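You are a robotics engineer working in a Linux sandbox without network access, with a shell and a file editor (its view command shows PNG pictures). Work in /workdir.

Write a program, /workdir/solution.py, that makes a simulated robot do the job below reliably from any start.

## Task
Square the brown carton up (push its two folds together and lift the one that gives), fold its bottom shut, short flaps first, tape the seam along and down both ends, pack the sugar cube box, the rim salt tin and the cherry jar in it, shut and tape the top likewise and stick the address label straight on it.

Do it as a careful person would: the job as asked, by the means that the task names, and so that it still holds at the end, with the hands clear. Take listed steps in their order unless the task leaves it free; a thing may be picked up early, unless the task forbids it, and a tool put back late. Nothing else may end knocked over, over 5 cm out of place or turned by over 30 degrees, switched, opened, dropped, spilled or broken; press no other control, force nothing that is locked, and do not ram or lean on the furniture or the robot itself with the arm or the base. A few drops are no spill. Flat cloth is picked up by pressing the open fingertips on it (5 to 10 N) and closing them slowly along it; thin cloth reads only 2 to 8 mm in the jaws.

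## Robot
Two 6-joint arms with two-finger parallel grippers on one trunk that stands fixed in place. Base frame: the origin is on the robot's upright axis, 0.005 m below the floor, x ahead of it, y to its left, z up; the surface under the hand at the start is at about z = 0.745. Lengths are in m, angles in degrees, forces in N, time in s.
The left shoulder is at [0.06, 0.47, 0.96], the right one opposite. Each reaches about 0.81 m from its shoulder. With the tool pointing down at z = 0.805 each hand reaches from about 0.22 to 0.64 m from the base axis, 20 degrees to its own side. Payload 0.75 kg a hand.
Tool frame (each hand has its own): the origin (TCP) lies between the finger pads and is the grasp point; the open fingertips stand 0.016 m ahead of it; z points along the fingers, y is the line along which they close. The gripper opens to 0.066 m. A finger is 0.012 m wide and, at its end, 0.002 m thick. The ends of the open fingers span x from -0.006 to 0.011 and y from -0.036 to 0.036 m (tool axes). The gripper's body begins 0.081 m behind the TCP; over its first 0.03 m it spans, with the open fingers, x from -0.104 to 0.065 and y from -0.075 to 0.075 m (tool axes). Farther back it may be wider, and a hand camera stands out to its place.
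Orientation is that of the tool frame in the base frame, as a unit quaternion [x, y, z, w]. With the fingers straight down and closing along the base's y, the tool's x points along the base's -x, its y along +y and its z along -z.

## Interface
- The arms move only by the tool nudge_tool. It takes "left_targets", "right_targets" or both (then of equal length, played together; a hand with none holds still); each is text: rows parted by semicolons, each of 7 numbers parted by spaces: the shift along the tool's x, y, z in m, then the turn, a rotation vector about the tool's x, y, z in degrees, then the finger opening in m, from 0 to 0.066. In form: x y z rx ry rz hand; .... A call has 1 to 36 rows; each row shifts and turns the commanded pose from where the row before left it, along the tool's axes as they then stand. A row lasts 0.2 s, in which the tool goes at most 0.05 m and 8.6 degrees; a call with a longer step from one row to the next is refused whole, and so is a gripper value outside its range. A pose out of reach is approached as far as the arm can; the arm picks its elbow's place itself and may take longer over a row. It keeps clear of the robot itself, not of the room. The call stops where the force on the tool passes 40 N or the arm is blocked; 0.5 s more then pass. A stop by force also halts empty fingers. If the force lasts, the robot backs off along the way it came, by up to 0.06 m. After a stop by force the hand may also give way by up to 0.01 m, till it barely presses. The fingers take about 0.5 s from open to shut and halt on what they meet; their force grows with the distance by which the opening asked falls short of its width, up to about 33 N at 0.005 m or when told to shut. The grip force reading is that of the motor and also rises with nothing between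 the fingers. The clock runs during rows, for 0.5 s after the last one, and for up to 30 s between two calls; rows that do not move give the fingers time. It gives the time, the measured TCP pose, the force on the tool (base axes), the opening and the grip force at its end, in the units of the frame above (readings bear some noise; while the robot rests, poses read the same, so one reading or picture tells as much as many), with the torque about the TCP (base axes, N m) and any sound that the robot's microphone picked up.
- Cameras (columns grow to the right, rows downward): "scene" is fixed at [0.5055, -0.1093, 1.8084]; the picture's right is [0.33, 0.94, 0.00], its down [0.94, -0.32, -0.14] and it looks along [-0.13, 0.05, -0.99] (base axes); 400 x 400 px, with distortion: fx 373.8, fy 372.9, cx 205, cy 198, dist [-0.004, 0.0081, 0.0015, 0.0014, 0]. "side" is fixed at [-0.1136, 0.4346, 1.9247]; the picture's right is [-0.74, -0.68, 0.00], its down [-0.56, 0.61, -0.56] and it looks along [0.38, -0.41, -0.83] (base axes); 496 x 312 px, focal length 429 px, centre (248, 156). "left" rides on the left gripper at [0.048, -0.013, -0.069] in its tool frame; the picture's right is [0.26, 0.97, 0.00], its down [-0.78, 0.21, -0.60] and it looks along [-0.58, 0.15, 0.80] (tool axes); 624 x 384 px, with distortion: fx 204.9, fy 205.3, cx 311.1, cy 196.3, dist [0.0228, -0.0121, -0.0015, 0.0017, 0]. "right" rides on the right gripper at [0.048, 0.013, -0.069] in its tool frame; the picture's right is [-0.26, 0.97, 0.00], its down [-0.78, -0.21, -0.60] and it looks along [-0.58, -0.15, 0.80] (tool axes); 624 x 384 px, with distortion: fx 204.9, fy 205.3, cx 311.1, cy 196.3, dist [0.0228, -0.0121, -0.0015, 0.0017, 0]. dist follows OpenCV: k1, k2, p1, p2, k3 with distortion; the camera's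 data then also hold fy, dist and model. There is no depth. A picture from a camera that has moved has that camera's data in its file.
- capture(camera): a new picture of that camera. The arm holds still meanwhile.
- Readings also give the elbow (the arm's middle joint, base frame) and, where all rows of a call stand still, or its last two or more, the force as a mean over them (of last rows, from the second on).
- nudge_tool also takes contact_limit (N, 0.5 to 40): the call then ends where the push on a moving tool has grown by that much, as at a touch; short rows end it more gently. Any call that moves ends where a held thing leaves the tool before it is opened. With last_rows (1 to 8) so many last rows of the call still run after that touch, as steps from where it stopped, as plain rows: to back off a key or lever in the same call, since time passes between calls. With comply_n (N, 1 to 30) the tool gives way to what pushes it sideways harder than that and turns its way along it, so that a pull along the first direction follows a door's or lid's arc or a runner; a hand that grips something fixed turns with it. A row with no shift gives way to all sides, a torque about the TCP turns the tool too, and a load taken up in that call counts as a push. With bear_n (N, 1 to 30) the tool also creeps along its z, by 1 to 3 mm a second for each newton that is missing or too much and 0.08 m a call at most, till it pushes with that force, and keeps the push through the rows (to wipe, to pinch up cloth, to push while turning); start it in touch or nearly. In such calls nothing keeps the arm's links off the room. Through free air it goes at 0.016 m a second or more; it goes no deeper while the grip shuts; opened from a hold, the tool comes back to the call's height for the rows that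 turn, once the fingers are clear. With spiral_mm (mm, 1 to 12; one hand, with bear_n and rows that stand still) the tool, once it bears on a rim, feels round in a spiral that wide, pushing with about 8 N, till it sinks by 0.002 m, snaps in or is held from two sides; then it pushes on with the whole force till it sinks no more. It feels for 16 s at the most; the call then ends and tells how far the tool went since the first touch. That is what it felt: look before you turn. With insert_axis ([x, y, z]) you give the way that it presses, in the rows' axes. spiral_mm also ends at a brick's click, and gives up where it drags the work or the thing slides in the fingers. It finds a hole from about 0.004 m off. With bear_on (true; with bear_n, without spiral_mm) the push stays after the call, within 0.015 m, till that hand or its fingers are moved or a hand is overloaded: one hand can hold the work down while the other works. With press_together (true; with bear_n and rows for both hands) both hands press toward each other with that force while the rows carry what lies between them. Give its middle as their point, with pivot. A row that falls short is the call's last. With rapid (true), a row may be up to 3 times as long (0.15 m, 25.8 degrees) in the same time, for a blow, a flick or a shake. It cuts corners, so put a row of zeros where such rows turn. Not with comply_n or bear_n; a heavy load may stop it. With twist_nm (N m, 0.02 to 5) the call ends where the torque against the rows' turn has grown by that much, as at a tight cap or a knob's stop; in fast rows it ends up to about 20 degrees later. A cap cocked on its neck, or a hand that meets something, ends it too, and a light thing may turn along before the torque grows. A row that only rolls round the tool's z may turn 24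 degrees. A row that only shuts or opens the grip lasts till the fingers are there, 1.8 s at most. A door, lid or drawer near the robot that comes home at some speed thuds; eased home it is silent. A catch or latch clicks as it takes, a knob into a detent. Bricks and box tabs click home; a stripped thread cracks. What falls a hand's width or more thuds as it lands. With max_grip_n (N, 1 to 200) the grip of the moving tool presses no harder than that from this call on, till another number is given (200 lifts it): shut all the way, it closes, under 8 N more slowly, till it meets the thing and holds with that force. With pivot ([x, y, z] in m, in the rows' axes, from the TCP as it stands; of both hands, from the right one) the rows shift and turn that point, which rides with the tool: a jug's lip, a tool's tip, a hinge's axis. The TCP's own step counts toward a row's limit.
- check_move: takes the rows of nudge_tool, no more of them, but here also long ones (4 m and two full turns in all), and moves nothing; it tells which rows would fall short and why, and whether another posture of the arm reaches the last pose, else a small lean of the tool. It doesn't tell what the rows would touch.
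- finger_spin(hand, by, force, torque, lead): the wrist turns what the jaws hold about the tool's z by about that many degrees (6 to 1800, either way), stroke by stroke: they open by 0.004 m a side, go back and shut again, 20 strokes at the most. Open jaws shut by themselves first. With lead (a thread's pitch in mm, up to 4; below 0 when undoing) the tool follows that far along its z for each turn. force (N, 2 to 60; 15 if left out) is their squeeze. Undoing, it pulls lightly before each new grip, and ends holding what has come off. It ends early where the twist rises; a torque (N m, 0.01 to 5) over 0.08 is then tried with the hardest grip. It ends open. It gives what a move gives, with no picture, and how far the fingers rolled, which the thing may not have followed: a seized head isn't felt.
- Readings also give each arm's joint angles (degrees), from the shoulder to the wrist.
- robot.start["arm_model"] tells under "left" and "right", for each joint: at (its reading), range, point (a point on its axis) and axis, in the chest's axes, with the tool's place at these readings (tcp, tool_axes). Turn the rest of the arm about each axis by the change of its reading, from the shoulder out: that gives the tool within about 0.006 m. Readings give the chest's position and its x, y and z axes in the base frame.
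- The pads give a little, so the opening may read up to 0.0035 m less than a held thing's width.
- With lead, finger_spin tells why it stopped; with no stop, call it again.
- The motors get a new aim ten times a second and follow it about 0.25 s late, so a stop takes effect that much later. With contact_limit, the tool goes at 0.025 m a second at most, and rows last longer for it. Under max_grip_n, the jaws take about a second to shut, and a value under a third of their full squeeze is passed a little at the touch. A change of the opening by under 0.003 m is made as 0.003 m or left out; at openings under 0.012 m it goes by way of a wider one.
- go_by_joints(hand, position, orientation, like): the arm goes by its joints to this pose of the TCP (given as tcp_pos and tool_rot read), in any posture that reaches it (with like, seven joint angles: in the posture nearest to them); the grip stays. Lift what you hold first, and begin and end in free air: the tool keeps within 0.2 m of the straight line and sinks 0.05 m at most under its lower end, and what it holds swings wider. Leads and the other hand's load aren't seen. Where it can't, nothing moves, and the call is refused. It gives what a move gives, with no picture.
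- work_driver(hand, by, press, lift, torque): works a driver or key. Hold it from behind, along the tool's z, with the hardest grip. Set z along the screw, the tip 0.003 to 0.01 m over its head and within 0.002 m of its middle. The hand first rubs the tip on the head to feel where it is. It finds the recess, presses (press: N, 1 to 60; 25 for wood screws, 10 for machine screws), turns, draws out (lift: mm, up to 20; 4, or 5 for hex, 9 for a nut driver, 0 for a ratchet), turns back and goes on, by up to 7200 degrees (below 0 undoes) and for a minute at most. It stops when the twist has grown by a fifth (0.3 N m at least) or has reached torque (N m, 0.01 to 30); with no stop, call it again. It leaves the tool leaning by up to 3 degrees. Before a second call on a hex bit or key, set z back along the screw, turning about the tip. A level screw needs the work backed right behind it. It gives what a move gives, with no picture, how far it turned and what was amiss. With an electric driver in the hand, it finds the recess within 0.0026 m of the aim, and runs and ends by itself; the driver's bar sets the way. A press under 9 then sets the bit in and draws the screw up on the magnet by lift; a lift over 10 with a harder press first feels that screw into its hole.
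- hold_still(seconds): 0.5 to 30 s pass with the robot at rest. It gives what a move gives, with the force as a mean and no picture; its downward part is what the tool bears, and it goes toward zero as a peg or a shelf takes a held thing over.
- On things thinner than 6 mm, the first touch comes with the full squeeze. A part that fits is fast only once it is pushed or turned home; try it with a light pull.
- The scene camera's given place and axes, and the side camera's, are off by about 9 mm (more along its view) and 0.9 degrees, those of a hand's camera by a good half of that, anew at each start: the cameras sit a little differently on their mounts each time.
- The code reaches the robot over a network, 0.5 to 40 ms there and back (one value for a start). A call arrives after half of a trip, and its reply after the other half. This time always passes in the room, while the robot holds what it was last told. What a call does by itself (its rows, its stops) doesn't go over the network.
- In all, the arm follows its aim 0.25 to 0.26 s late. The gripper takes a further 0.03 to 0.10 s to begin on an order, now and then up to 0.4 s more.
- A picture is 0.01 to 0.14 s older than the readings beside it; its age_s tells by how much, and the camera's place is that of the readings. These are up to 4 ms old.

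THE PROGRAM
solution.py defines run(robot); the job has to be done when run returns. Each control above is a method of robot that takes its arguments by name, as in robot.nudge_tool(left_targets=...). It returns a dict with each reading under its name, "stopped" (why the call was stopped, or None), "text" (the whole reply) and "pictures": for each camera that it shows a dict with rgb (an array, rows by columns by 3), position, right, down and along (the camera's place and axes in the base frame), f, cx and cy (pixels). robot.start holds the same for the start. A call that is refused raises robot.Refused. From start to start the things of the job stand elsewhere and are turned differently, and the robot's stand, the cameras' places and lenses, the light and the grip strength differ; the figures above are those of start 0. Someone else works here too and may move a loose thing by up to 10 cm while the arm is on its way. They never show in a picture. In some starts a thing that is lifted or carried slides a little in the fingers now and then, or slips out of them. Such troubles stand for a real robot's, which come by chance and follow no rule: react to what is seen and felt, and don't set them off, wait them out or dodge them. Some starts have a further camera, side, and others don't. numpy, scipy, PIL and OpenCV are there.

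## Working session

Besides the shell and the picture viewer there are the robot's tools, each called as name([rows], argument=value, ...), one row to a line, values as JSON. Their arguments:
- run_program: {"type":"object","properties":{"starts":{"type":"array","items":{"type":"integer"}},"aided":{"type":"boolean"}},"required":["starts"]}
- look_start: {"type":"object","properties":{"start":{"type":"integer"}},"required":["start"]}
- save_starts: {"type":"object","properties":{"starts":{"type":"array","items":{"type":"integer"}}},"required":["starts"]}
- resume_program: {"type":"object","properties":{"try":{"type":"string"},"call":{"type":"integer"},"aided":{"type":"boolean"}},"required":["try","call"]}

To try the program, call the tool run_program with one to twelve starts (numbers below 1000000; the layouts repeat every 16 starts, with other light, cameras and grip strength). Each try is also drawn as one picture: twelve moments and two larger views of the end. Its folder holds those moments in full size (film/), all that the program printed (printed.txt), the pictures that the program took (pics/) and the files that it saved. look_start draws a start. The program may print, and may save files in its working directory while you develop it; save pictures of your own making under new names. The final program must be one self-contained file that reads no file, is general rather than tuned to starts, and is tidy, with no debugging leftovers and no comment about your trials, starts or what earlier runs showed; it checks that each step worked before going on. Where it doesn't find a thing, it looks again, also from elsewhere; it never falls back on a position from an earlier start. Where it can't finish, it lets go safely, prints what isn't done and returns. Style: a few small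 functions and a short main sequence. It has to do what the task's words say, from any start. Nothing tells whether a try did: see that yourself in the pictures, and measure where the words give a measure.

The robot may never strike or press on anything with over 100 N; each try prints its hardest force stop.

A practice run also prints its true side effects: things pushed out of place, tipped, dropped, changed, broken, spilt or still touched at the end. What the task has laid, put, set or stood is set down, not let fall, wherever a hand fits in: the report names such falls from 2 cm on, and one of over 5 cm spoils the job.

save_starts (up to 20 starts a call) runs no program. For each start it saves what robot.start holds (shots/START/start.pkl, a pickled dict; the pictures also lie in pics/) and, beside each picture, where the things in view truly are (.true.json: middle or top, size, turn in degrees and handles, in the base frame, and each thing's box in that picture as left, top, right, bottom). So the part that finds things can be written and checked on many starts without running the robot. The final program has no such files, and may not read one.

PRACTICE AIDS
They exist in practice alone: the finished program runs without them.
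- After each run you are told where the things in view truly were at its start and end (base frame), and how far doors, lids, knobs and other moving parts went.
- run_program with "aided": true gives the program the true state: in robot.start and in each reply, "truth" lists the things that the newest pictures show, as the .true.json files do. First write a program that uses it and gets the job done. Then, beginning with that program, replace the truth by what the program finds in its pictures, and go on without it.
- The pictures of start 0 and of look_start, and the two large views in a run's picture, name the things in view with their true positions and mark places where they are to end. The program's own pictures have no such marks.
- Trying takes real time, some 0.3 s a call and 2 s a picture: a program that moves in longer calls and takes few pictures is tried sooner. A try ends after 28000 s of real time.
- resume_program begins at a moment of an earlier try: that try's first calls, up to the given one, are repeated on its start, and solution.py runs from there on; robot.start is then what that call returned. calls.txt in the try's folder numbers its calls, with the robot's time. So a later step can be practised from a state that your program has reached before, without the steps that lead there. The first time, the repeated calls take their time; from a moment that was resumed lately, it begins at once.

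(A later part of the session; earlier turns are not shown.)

```bash
cd /workdir && cat src/10_core.py
```

```text
"""Erects a flat carton, tapes its bottom, packs three goods, tapes its top and labels it."""
import contextlib
import copy
import itertools
from functools import cached_property

import cv2
import numpy as np
from numpy.lib.stride_tricks import sliding_window_view
from scipy.optimize import least_squares
from scipy.spatial.transform import Rotation

X, Y, Z = np.eye(3)
OPEN = 0.066
CLEAR = 1.16


class Failed(Exception):
    """A step did not work."""


def require(condition, complaint):
    if not condition:
        raise Failed(complaint)


# ---------------------------------------------------------------- geometry

def unit(v):
    return np.asarray(v, float) / np.linalg.norm(v)


def shift(x=0.0, y=0.0, z=0.0):
    pose = np.eye(4)
    pose[:3, 3] = x, y, z
    return pose


def turn(axis, degrees, about=(0.0, 0.0, 0.0)):
    pose = np.eye(4)
    pose[:3, :3] = cv2.Rodrigues(unit(axis) * np.radians(degrees))[0]
    pose[:3, 3] = about - pose[:3, :3] @ about
    return pose


def twist(six):
    """The pose given by a shift and a rotation vector."""
    pose = shift(*six[:3])
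    pose[:3, :3] = cv2.Rodrigues(np.array(six[3:], float))[0]
    return pose


def place(x, y, z, yaw):
    return shift(x, y, z) @ turn(Z, yaw)


def inverse(pose):
    return np.linalg.inv(pose)


def apply(pose, points):
    return np.asarray(points, float) @ pose[:3, :3].T + pose[:3, 3]


def rotvec(pose):
    return Rotation.from_matrix(pose[:3, :3]).as_rotvec()


def yaw_of(pose):
    return np.degrees(np.arctan2(pose[1, 0], pose[0, 0]))


def wrap(degrees, period=360.0):
    return (degrees + period / 2) % period - period / 2


def heading(yaw, dip=0.0):
    """Unit vector with this bearing that points so many degrees below level."""
    yaw, dip = np.radians([yaw, dip])
    return np.array([np.cos(yaw) * np.cos(dip), np.sin(yaw) * np.cos(dip), -np.sin(dip)])


def tool(point, yaw, dip, roll=0.0):
    """Tool pose whose fingers point along heading(yaw, dip); at roll 0 they close level."""
    return shift(*point) @ turn(Z, yaw) @ turn(Y, 90 + dip) @ turn(Z, roll)


def tips(point, yaw, dip, roll=0.0):
    """As tool, but the point is where the fingertips end."""
    return tool(point, yaw, dip, roll) @ shift(z=-0.016)


def between(a, b, share):
    pose = a @ twist(np.r_[0, 0, 0, rotvec(inverse(a) @ b) * share])
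    pose[:3, 3] = a[:3, 3] + share * (b[:3, 3] - a[:3, 3])
    return pose


def apart(a, b):
    """Distance and angle between two poses."""
    step = inverse(a) @ b
    return np.linalg.norm(step[:3, 3]), np.degrees(np.linalg.norm(rotvec(step)))


def divide(starts, routes, step, degrees):
    """Cuts routes of equal length into the same number of short straight steps."""
    fine = [[] for _ in routes]
    for goals in zip(*routes):
        count = 1 + int(max(max(np.divide(apart(a, b), (step, degrees))) for a, b in zip(starts, goals)))
        for poses, a, b in zip(fine, starts, goals):
            poses += [between(a, b, (i + 1) / count) for i in range(count)]
        starts = goals
    return fine


def grid(*axes):
    return np.stack(np.meshgrid(*axes, indexing="ij"), -1).reshape(-1, len(axes))


def around(pose, xs, ys, yaws=(0,)):
    """Poses shifted and turned from a pose in all these ways, the nearest first."""
    changes = sorted(grid(xs, ys, yaws), key=lambda change: np.linalg.norm(change * (1, 1, 0.003)))
    return [shift(x, y) @ turn(Z, yaw, pose[:3, 3]) @ pose for x, y, yaw in changes]


def span(reach, pitch):
    return np.arange(-reach, reach + pitch / 2, pitch)


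# ---------------------------------------------------------------- arms

UPPER_ARM, FOREARM, HAND = np.array([0.05955, 0.0, 0.3]), 0.3, 0.1997
JOINT_LOW = np.radians([-170, -98, 12, -171, -101, -171])
JOINT_HIGH = np.radians([170, 69.5, 170, 171, 122, 171])
FRICTION = np.radians([0.17, 1.12, 0.55, 0.2, 0.25, 0.2])
SAG = np.radians([0, 0.2, 0.125, 0.8, 0.45, 0])
STIFFNESS = np.array([160.0, 230.0, 400.0, 72.0, 110.0, 20.0])
FINGER_BALLS = np.array([(side * x, radius, z, radius) for side in (-1, 1) for x, z, radius in
                         ((0.005, 0.014, 0.002), (0.007, -0.004, 0.005), (0.01, -0.024, 0.009), (0.017, -0.054, 0.014))])
HAND_BALLS = [(x, y, -0.09, 0.015) for x in (-0.01, 0.01) for y in (-0.06, -0.03, 0.03, 0.06)] + [
    (0.054, -0.013, -0.084, 0.015), (0.054, 0.013, -0.084, 0.015), (-0.085, 0, -0.117, 0.03),
    (-0.005, 0, -0.125, 0.033), (-0.005, 0, -0.165, 0.033), (0, 0, -0.2, 0.035)]
NO_LOAD = 0.0, np.zeros((1, 4))


def spin(axis, angle):
    c, s = np.cos(angle), np.sin(angle)
    return np.array([[[1, 0, 0], [0, c, -s], [0, s, c]],
                     [[c, 0, s], [0, 1, 0], [-s, 0, c]],
                     [[c, -s, 0], [s, c, 0], [0, 0, 1]]][axis])


class Arm:
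    """Kinematics and servo model of one arm. Joint angles are true ones: reading plus offset.

    Its load is a mass and balls (x, y, z, radius) in the tool's frame, the first at the centre of gravity."""

    def __init__(self, side, start):
        self.side = side
        self.signs = np.array([-1, 1, 1, -1, 1, -1]) if side == "left" else np.ones(6)
        self.shoulder = np.add(start["chest position"], start["arm_model"][side]["point"][1])
        self.offset = np.zeros(6)
        self.load, self.held, self.taken = NO_LOAD, None, None
        self.grip = OPEN
        self.read(start)
        self.restart()

    def read(self, reply):
        self.reading = np.radians(np.delete(reply[self.side + "_joint angles"], 2)) * self.signs
        self.width = reply[self.side + "_grip_width"]
        self.force = np.array(reply[self.side + "_wrist_force"])

    def restart(self):
        self.sent, self.goal = self.fk(self.reading), self.reading.copy()
        self.drift, self.push = np.zeros(6), np.zeros(3)

    @property
    def q(self):
        return self.goal + self.offset

    @property
    def aim(self):
        return self.fk(self.q)

    @property
    def pose(self):
        return self.fk(self.reading + self.offset)

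    def chain(self, q):
        """Tool pose, a point on each joint's axis, and the axes."""
        waist = spin(2, q[0])
        elbow = self.shoulder + waist @ spin(1, q[1]) @ UPPER_ARM
        fore = waist @ spin(1, q[1] + q[2] - np.pi / 2)
        wrist = elbow + FOREARM * fore[:, 0]
        hand = fore @ spin(0, q[3]) @ spin(1, q[4])
        pose = shift(*(wrist + HAND * hand[:, 0]))
        pose[:3, :3] = hand @ spin(0, q[5]) @ spin(1, np.pi / 2)
        points = np.array([self.shoulder, self.shoulder, elbow, wrist, wrist, wrist])
        return pose, points, np.array([Z, waist[:, 1], waist[:, 1], fore[:, 0], hand[:, 1], hand[:, 0]])

    def fk(self, q):
        return self.chain(q)[0]

    def balls(self, q):
        """Balls that fill the forearm, the hand and its load."""
        pose, points, _ = self.chain(q)
        finger = FINGER_BALLS + (0, self.grip / 2, 0, 0)
        balls = np.vstack([finger, finger * (1, -1, 1, 1), HAND_BALLS, self.load[1]])
        forearm = np.linspace(points[3], points[2], 8)[1:5]
        return np.r_[np.c_[apply(pose, balls[:, :3]), balls[:, 3]], np.c_[forearm, [0.028] * 4]]

    def leeway(self, path):
        """About how far the hand could stray from a path before a joint reached its end."""
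        q = np.array(path) - self.offset
        return min(0.2 * np.min([q - JOINT_LOW, JOINT_HIGH - q]), 1 - np.cos((q[:, 2].min() - JOINT_LOW[2]) / 2))

    def postures(self, pose):
        """The joint angles that give a pose, with the wrist bent either way."""
        wrist = pose[:3, 3] - HAND * pose[:3, 2] - self.shoulder
        out, span, upper = np.hypot(*wrist[:2]), np.linalg.norm(wrist), np.linalg.norm(UPPER_ARM)
        if not 0.1 < span < upper + FOREARM:
            return []
        lean = np.arctan2(out, wrist[2]) - np.arccos((upper ** 2 + span ** 2 - FOREARM ** 2) / (2 * upper * span))
        a, b = np.arctan2(wrist[1], wrist[0]), lean - np.arctan2(UPPER_ARM[0], UPPER_ARM[2])
        c = (np.arctan2(out - upper * np.sin(lean), wrist[2] - upper * np.cos(lean)) - b) % (2 * np.pi)
        m = (spin(2, a) @ spin(1, b + c - np.pi / 2)).T @ pose[:3, :3] @ spin(1, -np.pi / 2)
        both = np.array([[a, b, c, np.arctan2(s * m[1, 0], -s * m[2, 0]), s * np.arccos(np.clip(m[0, 0], -1, 1)),
                          np.arctan2(s * m[0, 1], s * m[0, 2])] for s in (1, -1)])
        return [q for q in both if np.all((q - self.offset > JOINT_LOW) & (q - self.offset < JOINT_HIGH))]

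    def ik(self, pose, near=None):
        """The posture for a pose that continues from `near`; None if there is none."""
        near = self.q if near is None else near
        return next((q for q in self.postures(pose) if abs(q[3] - near[3]) < np.pi / 2 and abs(q[5] - near[5]) < 2), None)

    def follows(self, q, route):
        """Whether the arm can go along the whole route from posture q."""
        for pose in divide([self.fk(q)], [route], 0.05, 12)[0]:
            q = self.ik(pose, q)
            if q is None:
                return False
        return True

    def entry(self, route):
        """The nearest posture from which the whole route can be followed."""
        for q in sorted(self.postures(route[0]), key=lambda q: np.abs(q - self.q).sum()):
            if self.follows(q, route):
                return q
        raise Failed("the %s arm does not reach" % self.side)

    def climb(self, q, height):
        """Postures that take the hand from q straight up to a height, with the wrist held stiff."""
        path = [q]
        for _ in range(25):
            pose, points, axes = self.chain(path[-1])
            rise = min(height - min(pose[2, 3], points[3, 2]), 0.035)
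            if rise < 0.005:
                break
            rates = np.cross(axes[:3], pose[:3, 3] - points[:3])
            change = np.linalg.solve(rates @ rates.T + 0.001 * np.eye(3), rates @ Z * rise)
            path.append(np.clip(path[-1] + np.r_[change, 0, 0, 0], JOINT_LOW + self.offset, JOINT_HIGH + self.offset))
        return path

    def order(self, q):
        """The pose to command so that the joints come to rest at q despite friction and weight."""
        pose, points, axes = self.chain(q)
        elbow, wrist = points[2], points[3]
        links = [(0.79, 0.25 * self.shoulder + 0.75 * elbow, 2), (0.73, 0.38 * elbow + 0.62 * wrist, 3),
                 (0.67, apply(pose, [-0.01, 0, -0.114]), 6)]

        def torque(mass, centre, joints=6):
            return 9.81 * mass * np.sum(np.cross(points - centre, Z) * axes, 1) * (np.arange(6) < joints)

        self.drift = np.clip(self.drift + (q - self.q) / np.radians(0.1), -1, 1)
        self.goal = q - self.offset
        strain = torque(self.load[0], apply(pose, self.load[1][0, :3])) - np.cross(axes, pose[:3, 3] - points) @ self.push
        sag = SAG * sum(torque(*link) for link in links) + strain / STIFFNESS
        return self.fk(np.minimum(self.goal + self.drift * FRICTION - sag, JOINT_HIGH + 0.007))

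    def rows(self, order, count):
        """Rows of nudge_tool that take the commanded pose to `order`."""
        start, rows = self.sent, []
        for i in range(count):
            step = inverse(self.sent) @ between(start, order, (i + 1) / count)
            rows.append(" ".join("%.6f" % v for v in (*step[:3, 3], *np.degrees(rotvec(step)), self.grip)))
            self.sent = self.sent @ step
        return rows


class Rig:
    """Both arms, moved in true base coordinates."""

    def __init__(self, robot):
        self.robot = robot
        self.arms = self.left, self.right = Arm("left", robot.start), Arm("right", robot.start)

    def note(self, reply):
        for arm in self.arms:
            arm.read(reply)
        return reply

    def wait(self):
        self.note(self.robot.hold_still(seconds=0.5))

    def play(self, paths, **options):
        """Runs joint paths together."""
        rows = {arm: [] for arm in paths}
        for i in range(max(map(len, paths.values()))):
            orders = {arm: arm.order(path[min(i, len(path) - 1)]) for arm, path in paths.items()}
            count = 1 + int(max(max(np.divide(apart(arm.sent, orders[arm]), (0.049, 8.5))) for arm in paths))
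            for arm in paths:
                rows[arm] += arm.rows(orders[arm], count)
        for i in range(0, max(map(len, rows.values())), 36):
            targets = {arm.side + "_targets": ";".join(rows[arm][i:i + 36]) for arm in paths}
            reply = self.note(self.robot.nudge_tool(**targets, **options))
            if reply["stopped"] or "out of reach" in reply["text"]:
                for arm in paths:
                    self.resync(arm)
                raise Failed("a move was cut short")

    def jump(self, arm, q):
        """Lets the robot find its own way to a posture. False if it finds none."""
        before = arm.goal, arm.drift
        pose = arm.order(q)
        try:
            self.note(self.robot.go_by_joints(hand=arm.side, position=pose[:3, 3].tolist(),
                                              orientation=Rotation.from_matrix(pose[:3, :3]).as_quat().tolist(),
                                              like=np.insert(np.degrees(arm.goal) * arm.signs, 2, 0).tolist()))
        except self.robot.Refused:
            arm.goal, arm.drift = before
            return False
        arm.sent = pose
        return True

    def resync(self, arm):
        """Makes the commanded pose known, where the arm now stands."""
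        arm.restart()
        self.jump(arm, arm.q)

    def trace(self, routes, step, degrees):
        """Joint paths that take each tool along straight lines through its list of poses."""
        paths = {arm: [arm.q] for arm in routes}
        for arm, poses in zip(routes, divide([arm.aim for arm in routes], list(routes.values()), step, degrees)):
            for pose in poses:
                paths[arm].append(arm.ik(pose, paths[arm][-1]))
                if paths[arm][-1] is None:
                    raise Failed("the %s arm does not reach" % arm.side)
        return {arm: path[1:] + path[-1:] for arm, path in paths.items()}

    def move(self, routes, step=0.01, degrees=5.0):
        self.play(self.trace(routes, step, degrees))

    def swing(self, goals, degrees=6.0):
        """Takes each arm to its joint angles by turning all joints evenly."""
        count = 1 + int(max(np.abs(q - arm.q).max() for arm, q in goals.items()) / np.radians(degrees))
        self.play({arm: [*np.linspace(arm.q, q, count + 1)[1:], q] for arm, q in goals.items()})

    def rise(self, *arms, height=CLEAR):
        self.play({arm: arm.climb(arm.q, height) for arm in arms})

    def park(self, arm):
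        """Takes a hand out of the other's way."""
        self.rise(arm)
        self.swing({arm: arm.q * (0, 1, 1, 1, 1, 1)})

    def enter(self, routes, height=CLEAR):
        """Brings each hand from above to the first pose of its route, in a posture that suits all of it."""
        goals = {arm: arm.entry(route) for arm, route in routes.items()}
        self.rise(*routes, height=height)
        descents = {arm: arm.climb(q, height)[::-1] for arm, q in goals.items()}
        for arm, path in descents.items():
            if path[0][4] * arm.q[4] > 0.05 or not self.jump(arm, path[0]):
                self.swing({arm: path[0]})
        self.play(descents)

    def jaws(self, arm, width, force=200):
        arm.grip = width
        self.play({arm: [arm.q] * 3}, max_grip_n=force)

    def bear(self, arm, newtons):
        """Has a hand press down where it stands, until told otherwise."""
        for arm.push in np.linspace(arm.push, -newtons * Z, 3)[1:]:
            self.move({arm: [arm.aim]})
```

```bash
cd /workdir && cat src/20_view.py src/22_things.py src/25_eyes.py
```

```text
# ---------------------------------------------------------------- cameras

class Camera:
    """A camera, its seat (on the tool, or in the room if it has no arm) and the tone in which it shows card."""

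    def __init__(self, name, start, arm=None):
        data = start["pictures"][name]
        self.name, self.arm, self.card = name, arm, None
        self.focal = np.array([data["f"], data.get("fy", data["f"])])
        self.centre = np.array([data["cx"], data["cy"]]) - 0.5
        self.dist = np.array(data.get("dist", np.zeros(5)), float)
        self.seat = shift(*data["position"])
        self.seat[:3, :3] = Rotation.from_matrix(np.column_stack([data["right"], data["down"], data["along"]])).as_matrix()
        if arm:
            self.seat = inverse(arm.pose) @ self.seat

    def look(self, robot):
        return View(self, robot.capture(camera=self.name)["pictures"][self.name]["rgb"])


class View:
    """One picture, as logarithms of its colours, and the place it was taken from."""

    def __init__(self, camera, rgb):
        self.camera = camera
        self.tone = np.log(cv2.GaussianBlur(rgb.astype(np.float32), (0, 0), 0.8) + 6)
        self.reading = camera.arm and camera.arm.reading
        self.settle()

    def settle(self):
        """Places the view by what is now known about its camera and arm."""
        arm = self.camera.arm
        self.pose = arm.fk(self.reading + arm.offset) @ self.camera.seat if arm else self.camera.seat

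    @cached_property
    def figure(self):
        """How much each pixel looks like what is sought: card, unless set otherwise. What looks like the robot stays unknown."""
        relative = self.tone - self.camera.card
        card = np.clip(1 + (relative[..., 0] - relative[..., 2]) / 0.36, -0.1, 1.1)
        dark = ((relative[..., 0] < -0.55) & (card < 0.45)).astype(np.uint8)
        card[cv2.dilate(cv2.erode(dark, np.ones((5, 5))), np.ones((9, 9))) > 0] = np.nan
        return card

    def project(self, points):
        x, y, z = np.moveaxis((points - self.pose[:3, 3]) @ self.pose[:3, :3], -1, 0)
        x, y = np.where(z > 0.01, (x, y), 9) / np.maximum(z, 0.01)
        k1, k2, p1, p2, k3 = self.camera.dist
        r = np.minimum(x * x + y * y, 4)
        gain = 1 + r * (k1 + r * (k2 + r * k3)) + 2 * np.clip(p1 * y + p2 * x, -0.1, 0.1)
        return np.stack([x * gain + p2 * r, y * gain + p1 * r], -1) * self.camera.focal + self.camera.centre


def sample(image, pixels):
    """The image's values at any array of pixels; not a number outside it."""
    flat = np.clip(pixels, -9, 9999).astype(np.float32).reshape(-1, pixels.shape[-2], 2)
    values = cv2.remap(image, flat, None, cv2.INTER_LINEAR, borderValue=(np.nan,) * 4)
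    return values.reshape(pixels.shape[:-1] + image.shape[2:])


def outline(view, corners):
    """Points along the silhouette of a convex body, as mixes of its corners, with their outward normals."""
    rays = corners - view.pose[:3, 3]
    ahead = unit(np.sum(rays / np.linalg.norm(rays, axis=1)[:, None], 0))
    across = np.linalg.svd([ahead])[2][1:]
    ring = cv2.convexHull((rays @ across.T / np.maximum(rays @ ahead, 1e-3)[:, None]).astype(np.float32), returnPoints=False)[:, 0]
    single, mixes, steps = np.eye(len(corners)), [], []
    lengths = np.linalg.norm(corners[ring] - corners[np.roll(ring, 1)], axis=1)
    for a, b, count in zip(ring, np.roll(ring, 1), lengths // min(0.012, 0.9 * lengths.max())):
        for share in np.linspace(0.05, 0.95, int(count)):
            mixes.append(single[a] + share * (single[b] - single[a]))
            steps.append(0.001 * unit(corners[b] - corners[a]))
    points = np.array(mixes) @ corners
    pixels = view.project(points)
    normals = (view.project(points + steps) - pixels)[:, ::-1] * (1, -1)
    outward = pixels - view.project(0.99 * points + 0.01 * corners.mean(0))
    normals *= (np.sign(np.sum(normals * outward, 1)) / (np.linalg.norm(normals, axis=1) + 1e-9))[:, None]
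    return np.array(mixes), pixels, normals


def figure_edges(view, corners, reach):
    """Where the figure ends in a picture, within `reach` pixels of the body's expected silhouette."""
    mixes, pixels, normals = outline(view, corners)
    steps = np.arange(-reach - 3, reach + 3.1, 0.5)
    profiles = sample(view.figure, pixels[:, None] + normals[:, None] * steps[:, None])
    falls = np.nan_to_num(sliding_window_view(profiles, 13, axis=1) @ np.sign(np.arange(6, -7, -1)) / 6)
    best = np.argmax(falls - 0.15 * np.abs(steps[6:-6]) / max(reach, 10), 1)
    seen = falls.max(1) > 0.5
    return mixes[seen], (pixels + normals * steps[6:-6][best, None])[seen], normals[seen]


def fit_edges(views, body, spread, reaches, further=list):
    """Fits the numbers that `body` turns into corners to the figure's edges. Gives them, and how many edge points agree."""
    guess = np.zeros(len(spread))
    for reach in reaches:
        found = [figure_edges(view, body(guess * spread), reach) for view in views]

        def misses(trial):
            corners = body(trial * spread)
            return [np.sum((view.project(mixes @ corners) - pixels) * normals, 1)
                    for view, (mixes, pixels, normals) in zip(views, found)]

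        def costs(trial):
            miss = np.hstack(misses(trial)) / max(0.7, reach / 6)
            return np.r_[np.sign(miss) * np.sqrt(np.log1p(miss ** 2)), trial, further()]

        guess = least_squares(costs, guess, max_nfev=8).x
    return guess * spread, np.sum(np.abs(np.hstack(misses(guess))) < 2)


# ---------------------------------------------------------------- finding things by their looks

WARM, RED, GREEN, YELLOW, BRIGHT = np.array([[1, 0, -1], [1, -1, 0], [-1, 1, 0], [0, 1, -1], [0, 1, 0]], np.float32)
ROUND = [np.nan]


def ring(radius, z, x=0.0, y=0.0, count=16):
    angles = np.arange(count) * 2 * np.pi / count
    return np.c_[x + radius * np.cos(angles), y + radius * np.sin(angles), np.full(count, z)]


def arc(radius, z, degrees):
    return np.array([radius * heading(yaw) + z * Z for yaw in np.linspace(-degrees, degrees, 9)])


def line(x0, x1, y, z, count=8):
    return np.linspace((x0, y, z), (x1, y, z), count)


def border(x0, x1, y0, y1, z, gap):
    """Points just inside the sides of a level rectangle, and points just outside them."""
    xs, ys = np.linspace(x0, x1, 7)[1:-1], np.linspace(y0, y1, 7)[1:-1]
    return [np.array([(x, y, z) for x in xs for y in (y0 - out, y1 + out)] + [(x, y, z) for y in ys for x in (x0 - out, x1 + out)])
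            for out in (-gap, gap)]


def likeness(views, marks, spots, floor):
    """How well the best views show a thing at each spot (x, y, yaw), from 0 to 1.

    A mark is two rows of points on the thing, the colour in which the first should exceed the second
    (None: any), and by how much. The marks of a round thing turn to face each view."""
    scores = np.ones((len(views), len(spots)))
    for score, view in zip(scores, views):
        facing = np.arctan2(view.pose[1, 3] - spots[:, 1:2], view.pose[0, 3] - spots[:, :1])
        yaws = np.where(np.isnan(spots[:, 2:]), facing, np.radians(spots[:, 2:]))
        alive, cos, sin = np.arange(len(spots)), np.cos(yaws), np.sin(yaws)
        for inner, outer, colour, contrast in marks:
            x, y, z = np.r_[inner, outer].T
            for i in np.array_split(alive, 1 + len(alive) // 2000) if len(alive) else []:
                points = [spots[i, :1] + cos[i] * x - sin[i] * y, spots[i, 1:2] + sin[i] * x + cos[i] * y, floor + z + 0 * cos[i]]
                tones = sample(view.tone, view.project(np.stack(points, -1)))
                step = np.nan_to_num(tones[:, :len(inner)] - tones[:, len(inner):])
                step = np.abs(step).max(-1) if colour is None else step @ colour
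                score[i] *= np.tanh(np.maximum(1.25 * step / contrast - 0.25, 0)).mean(1)
            alive = np.flatnonzero(score)
    return np.sort(scores ** (1 / len(marks)), 0)[-3:].mean(0)


def search(views, marks, floor, xs, ys, yaws):
    """The pose at which a thing shows best in a region, and its likeness there. The first two marks guide the search."""
    spots = grid(xs, ys, yaws)
    scores = likeness(views, marks[:2], spots, floor)
    around = grid(*[(axis[1] - axis[0]) * np.array([-1, 0, 1]) if len(axis) > 1 else [0] for axis in (xs, ys, yaws)])
    for keep, scale in ((400, 0.33), (40, 0.33), (20, 0.2), (10, 0.12), (5, 0.07), (3, 0.04)):
        spots = (spots[np.argsort(scores)[-keep:], None] + scale * around).reshape(-1, 3)
        scores = likeness(views, marks, spots, floor)
    x, y, yaw = spots[np.argmax(scores)]
    return place(x, y, floor, np.nan_to_num(yaw)), scores.max()


# ---------------------------------------------------------------- the things of the job

LONG, WIDE, SHUT, UNFOLDED = 0.124, 0.089, 0.0585, 0.142
FLAT = np.array([(side * x, y, z) for side in (-1, 1) for x, y, z in (
    (0.141, 0.118, 0), (0.141, 0.118, 0.004), (0.137, 0.118, 0.007), (0.141, -0.052, 0.012),
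    (0.141, -0.288, 0.013), (0.137, -0.288, 0.007), (0.141, -0.119, 0))])


class Thing:
    """Something on the table: its looks, the boxes that hold it, and its level pose once that is known."""

    def __init__(self, name, marks, boxes, pitch, yaws=ROUND):
        self.name, self.marks, self.boxes, self.pitch, self.yaws = name, marks, np.array(boxes), pitch, np.array(yaws)
        self.pose = None

    @property
    def points(self):
        return np.vstack([grid(*np.linspace(*box, 4).T) for box in self.boxes])

    def at(self, pose):
        """The same thing, imagined elsewhere."""
        other = copy.copy(self)
        other.pose = pose
        return other

    def spot(self, views, near, reach):
        """Looks for the thing within some reach of a point of the table. False if the views do not show it there."""
        steps = span(reach, self.pitch)
        pose, score = search(views, self.marks, near[2], near[0] + steps, near[1] + steps, self.yaws)
        if score > 0.3:
            self.pose = pose
        return score > 0.3


class Carton(Thing):
    """The squared carton. In its own frame x runs along the seams and z toward the flaps that are next to shut;
    its ends lie `below` and `above` its middle, and it is rolled about x."""

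    def __init__(self, pose, roll, below, above):
        self.roll, self.ends, self.skew = roll, (below, above), 0.0
        own = np.r_[grid((-LONG, LONG), (-0.084, 0.084), (0.004 - below, above - 0.004)), grid((-0.119, 0.119), (-WIDE, WIDE), (-below, above))]
        self.stance = shift(z=-apply(turn(X, roll), own)[:, 2].min()) @ turn(X, roll)
        self.corners, self.shear = apply(self.stance, own), np.outer(own[:, 1], X)
        super().__init__("carton", None, [[self.corners.min(0), self.corners.max(0)]], None)
        self.pose = pose

    @property
    def frame(self):
        return self.pose @ self.stance


def known_things():
    drawings = [(u, v, 0) for v, row in ((0.225, (-0.14, -0.043, 0.055, 0.153)), (0.135, (-0.143, -0.045, 0.055)), (0.062, (-0.085, 0.103)))
                for u in row]
    board = shift(-0.0965) @ turn(Y, -62) @ turn(Z, -90)
    text, handle = line(-0.027, 0.027, 0.0085, 0.034), line(-0.145, -0.04, -0.019, 0.045)
    things = {
        "flat": Thing("flat carton", [(*border(-0.142, 0.142, -0.29, 0.12, 0, gap), WARM, 0.25) for gap in (0.045, 0.02)],
                      [[(-0.142, -0.29, 0), (0.142, 0.12, 0.013)]], 0.02, range(-48, 49, 8)),
        "sugar": Thing("sugar cube box",
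                       [(text, text + 0.011 * Y, RED, 0.12), (text, text - 0.011 * Y, RED, 0.12),
                        (line(-0.04, 0.04, -0.005, 0.034), line(-0.04, 0.04, -0.0105, 0.034), BRIGHT, 0.15),
                        (*border(-0.045, 0.045, -0.025, 0.025, 0.034, 0.003), None, 0.15)],
                       [[(-0.045, -0.025, 0), (0.045, 0.025, 0.034)]], 0.007, range(0, 360, 15)),
        "tin": Thing("rim salt tin",
                     [(arc(0.027, 0.017, 50), arc(0.045, 0, 80), GREEN, 0.25), (arc(0.027, 0.017, 50), arc(0.005, 0.034, 50), GREEN, 0.25),
                      (arc(0.0265, 0.026, 65), arc(0.023, 0.034, 70), GREEN, 0.2), (arc(0.026, 0.009, 65), arc(0.03, 0.001, 75), GREEN, 0.2),
                      (ring(0.024, 0.034), ring(0.029, 0.034), None, 0.2)],
                     [[(-0.027, -0.027, 0), (0.027, 0.027, 0.034)]], 0.008),
        "jar": Thing("cherry jar",
                     [(ring(0.008, 0.06), ring(0.042, 0.06), YELLOW, 0.5), (ring(0.016, 0.06), ring(0.034, 0.055), YELLOW, 0.5),
                      (ring(0.0205, 0.06), ring(0.0275, 0.056), YELLOW, 0.5)],
                     [[(-0.025, -0.025, 0), (0.025, 0.025, 0.06)]], 0.008),
        "feeder": Thing("label feeder",
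                        [(grid([-0.005, 0.02, 0.04], [-0.027, 0.027], [0.075]), grid([-0.005, 0.02, 0.04], [-0.049, 0.049], [0.075]), BRIGHT, 0.8),
                         (grid([0.04], [-0.027, 0, 0.027], [0.075]), grid([0.071], [-0.045, 0, 0.045], [0.075]), BRIGHT, 0.8),
                         (*border(-0.057, 0.057, -0.038, 0.038, 0.075, 0.003), BRIGHT, 0.7)],
                        [[(-0.033, -0.06, 0), (0.085, 0.06, 0.075)], [(-0.057, -0.038, 0.07), (0, 0.038, 0.075)]], 0.01, range(-90, 91, 10)),
        "gun": Thing("tape gun",
                     [(ring(0.018, 0.054, 0.036, 0.008), ring(0.075, 0.054, 0.036, 0.008), RED, 0.35),
                      (np.r_[handle, handle], np.r_[handle - 0.035 * Y, handle + 0.035 * Y], RED, 0.35),
                      (ring(0.033, 0.054, 0.036, 0.008), ring(0.042, 0.054, 0.036, 0.008), RED - YELLOW, 0.5),
                      (np.r_[handle - 0.007 * Y, handle + 0.007 * Y], np.r_[handle - 0.015 * Y, handle + 0.015 * Y], None, 0.4)],
                     [[(-0.154, -0.03, 0), (-0.02, -0.008, 0.045)], [(-0.022, -0.047, 0), (0.088, 0.063, 0.058)],
                      [(0.07, -0.063, 0), (0.154, 0.01, 0.058)]], 0.015, range(-90, 91, 8)),
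        "leaflet": Thing("leaflet", [(apply(board, drawings), apply(board @ shift(*off), drawings), WARM, 0.3)
                                     for off in ((-0.045, 0.04), (0.045, -0.045), (0.05, 0.03), (-0.05, -0.035))],
                         [[(-0.0965 + 0.0235 * i, -0.21, 0), (0.0965, 0.21, 0.0442 * (i + 1))] for i in range(6)], 0.02, range(-40, 41, 8))}
    things["flat"].corners, things["flat"].shear = FLAT, 0 * FLAT
    return things


# ---------------------------------------------------------------- the survey

SURVEY = [((0.37, 0.12, 1.1, -90, 90, -60), (0.42, -0.34, 1.11, -40, 50, 30)),
          ((0.3, 0.06, 1.03, -30, 80, -30), (0.43, -0.46, 1.0, 0, 100, 90)),
          ((0.26, 0.21, 1.02, -50, 90, -60), (0.28, -0.28, 0.99, 20, 90, 30)),
          ((0.27, 0.08, 1.03, -30, 30, 90), (0.31, -0.31, 1.0, 0, 60, -30)),
          ((0.39, 0.23, 1.09, -40, 100, 60), (0.41, -0.37, 0.99, -10, 30, -90)),
          ((0.26, 0.07, 0.96, -70, 80, 90), (0.44, -0.33, 1.06, 50, 100, -60)),
          ((0.43, 0.02, 0.97, -70, 50, 60), (0.28, -0.44, 1.0, 90, 30, 90)),
          ((0.38, 0.23, 0.98, -70, 50, -30), (0.26, -0.53, 1.06, 20, 50, 0))]
FINGER_CORNERS = np.array([(0.0067, -0.0339, 0.016), (0.0067, 0.0339, 0.016)])


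def finger_corners(views):
    """The pixels at which a hand's camera shows the far corners of its open fingertips."""
    view = views[0]
    brightest = np.exp(np.max([view.tone[..., 0] for view in views], 0))
    hand = view.pose @ inverse(view.camera.seat)
    corners = []
    for corner in FINGER_CORNERS:
        expected, beyond = view.project(apply(hand, [corner, corner * (1.07, 0.99, 1.06)]))
        pixels = (expected + grid(np.arange(-36, 37), np.arange(-36, 37))).astype(int)
        values = brightest[pixels[:, 1], pixels[:, 0]]
        dark = pixels[values < np.percentile(values, [1, 80]) @ (0.6, 0.4)]
        ahead = dark @ unit(beyond - expected)
        corners.append(dark[ahead > ahead.max() - 1].mean(0))
    return np.array(corners)


def calibrate(views, rough):
    """Learns the errors of all cameras and joints from the flat carton's outline. Gives its exact place."""
    albums = {view.camera: [other for other in views if other.camera is view.camera] for view in views}
    inside = apply(rough, grid(np.linspace(-0.11, 0.11, 12), np.linspace(-0.25, 0.08, 16), [0]))
    for camera, album in albums.items():
        tones = np.vstack([sample(view.tone, view.project(inside)) for view in album])
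        camera.card = np.median(tones[tones @ WARM > 0.38], 0)
    seats = {camera: camera.seat for camera in albums}
    fingers = {album[0]: finger_corners(album) for camera, album in albums.items() if camera.arm}

    def body(numbers):
        for camera, errors in zip(albums, numbers[4:].reshape(-1, 12)):
            camera.seat = seats[camera] @ twist(errors[:6])
            if camera.arm:
                camera.arm.offset = errors[6:]
        for view in views:
            view.settle()
        return apply(rough @ place(*numbers[:4]), FLAT)

    def finger_misses():
        return 3 * np.ravel([view.project(apply(view.pose @ inverse(view.camera.seat), FINGER_CORNERS)) - pixels
                             for view, pixels in fingers.items()])

    on_arm = (0.008, 0.008, 0.012, 0.012, 0.012, 0.012, 0.02, 0.012, 0.012, 0.06, 0.03, 0.03)
    fixed = (0.008, 0.008, 0.015, 0.02, 0.02, 0.02, 0, 0, 0, 0, 0, 0)
    spread = np.hstack([(0.1, 0.1, 0.005, 20)] + [on_arm if camera.arm else fixed for camera in albums])
    numbers, _ = fit_edges(views, body, spread, (36, 24, 14, 8, 5, 4), finger_misses)
    body(numbers)
    return rough @ place(*numbers[:4])
```

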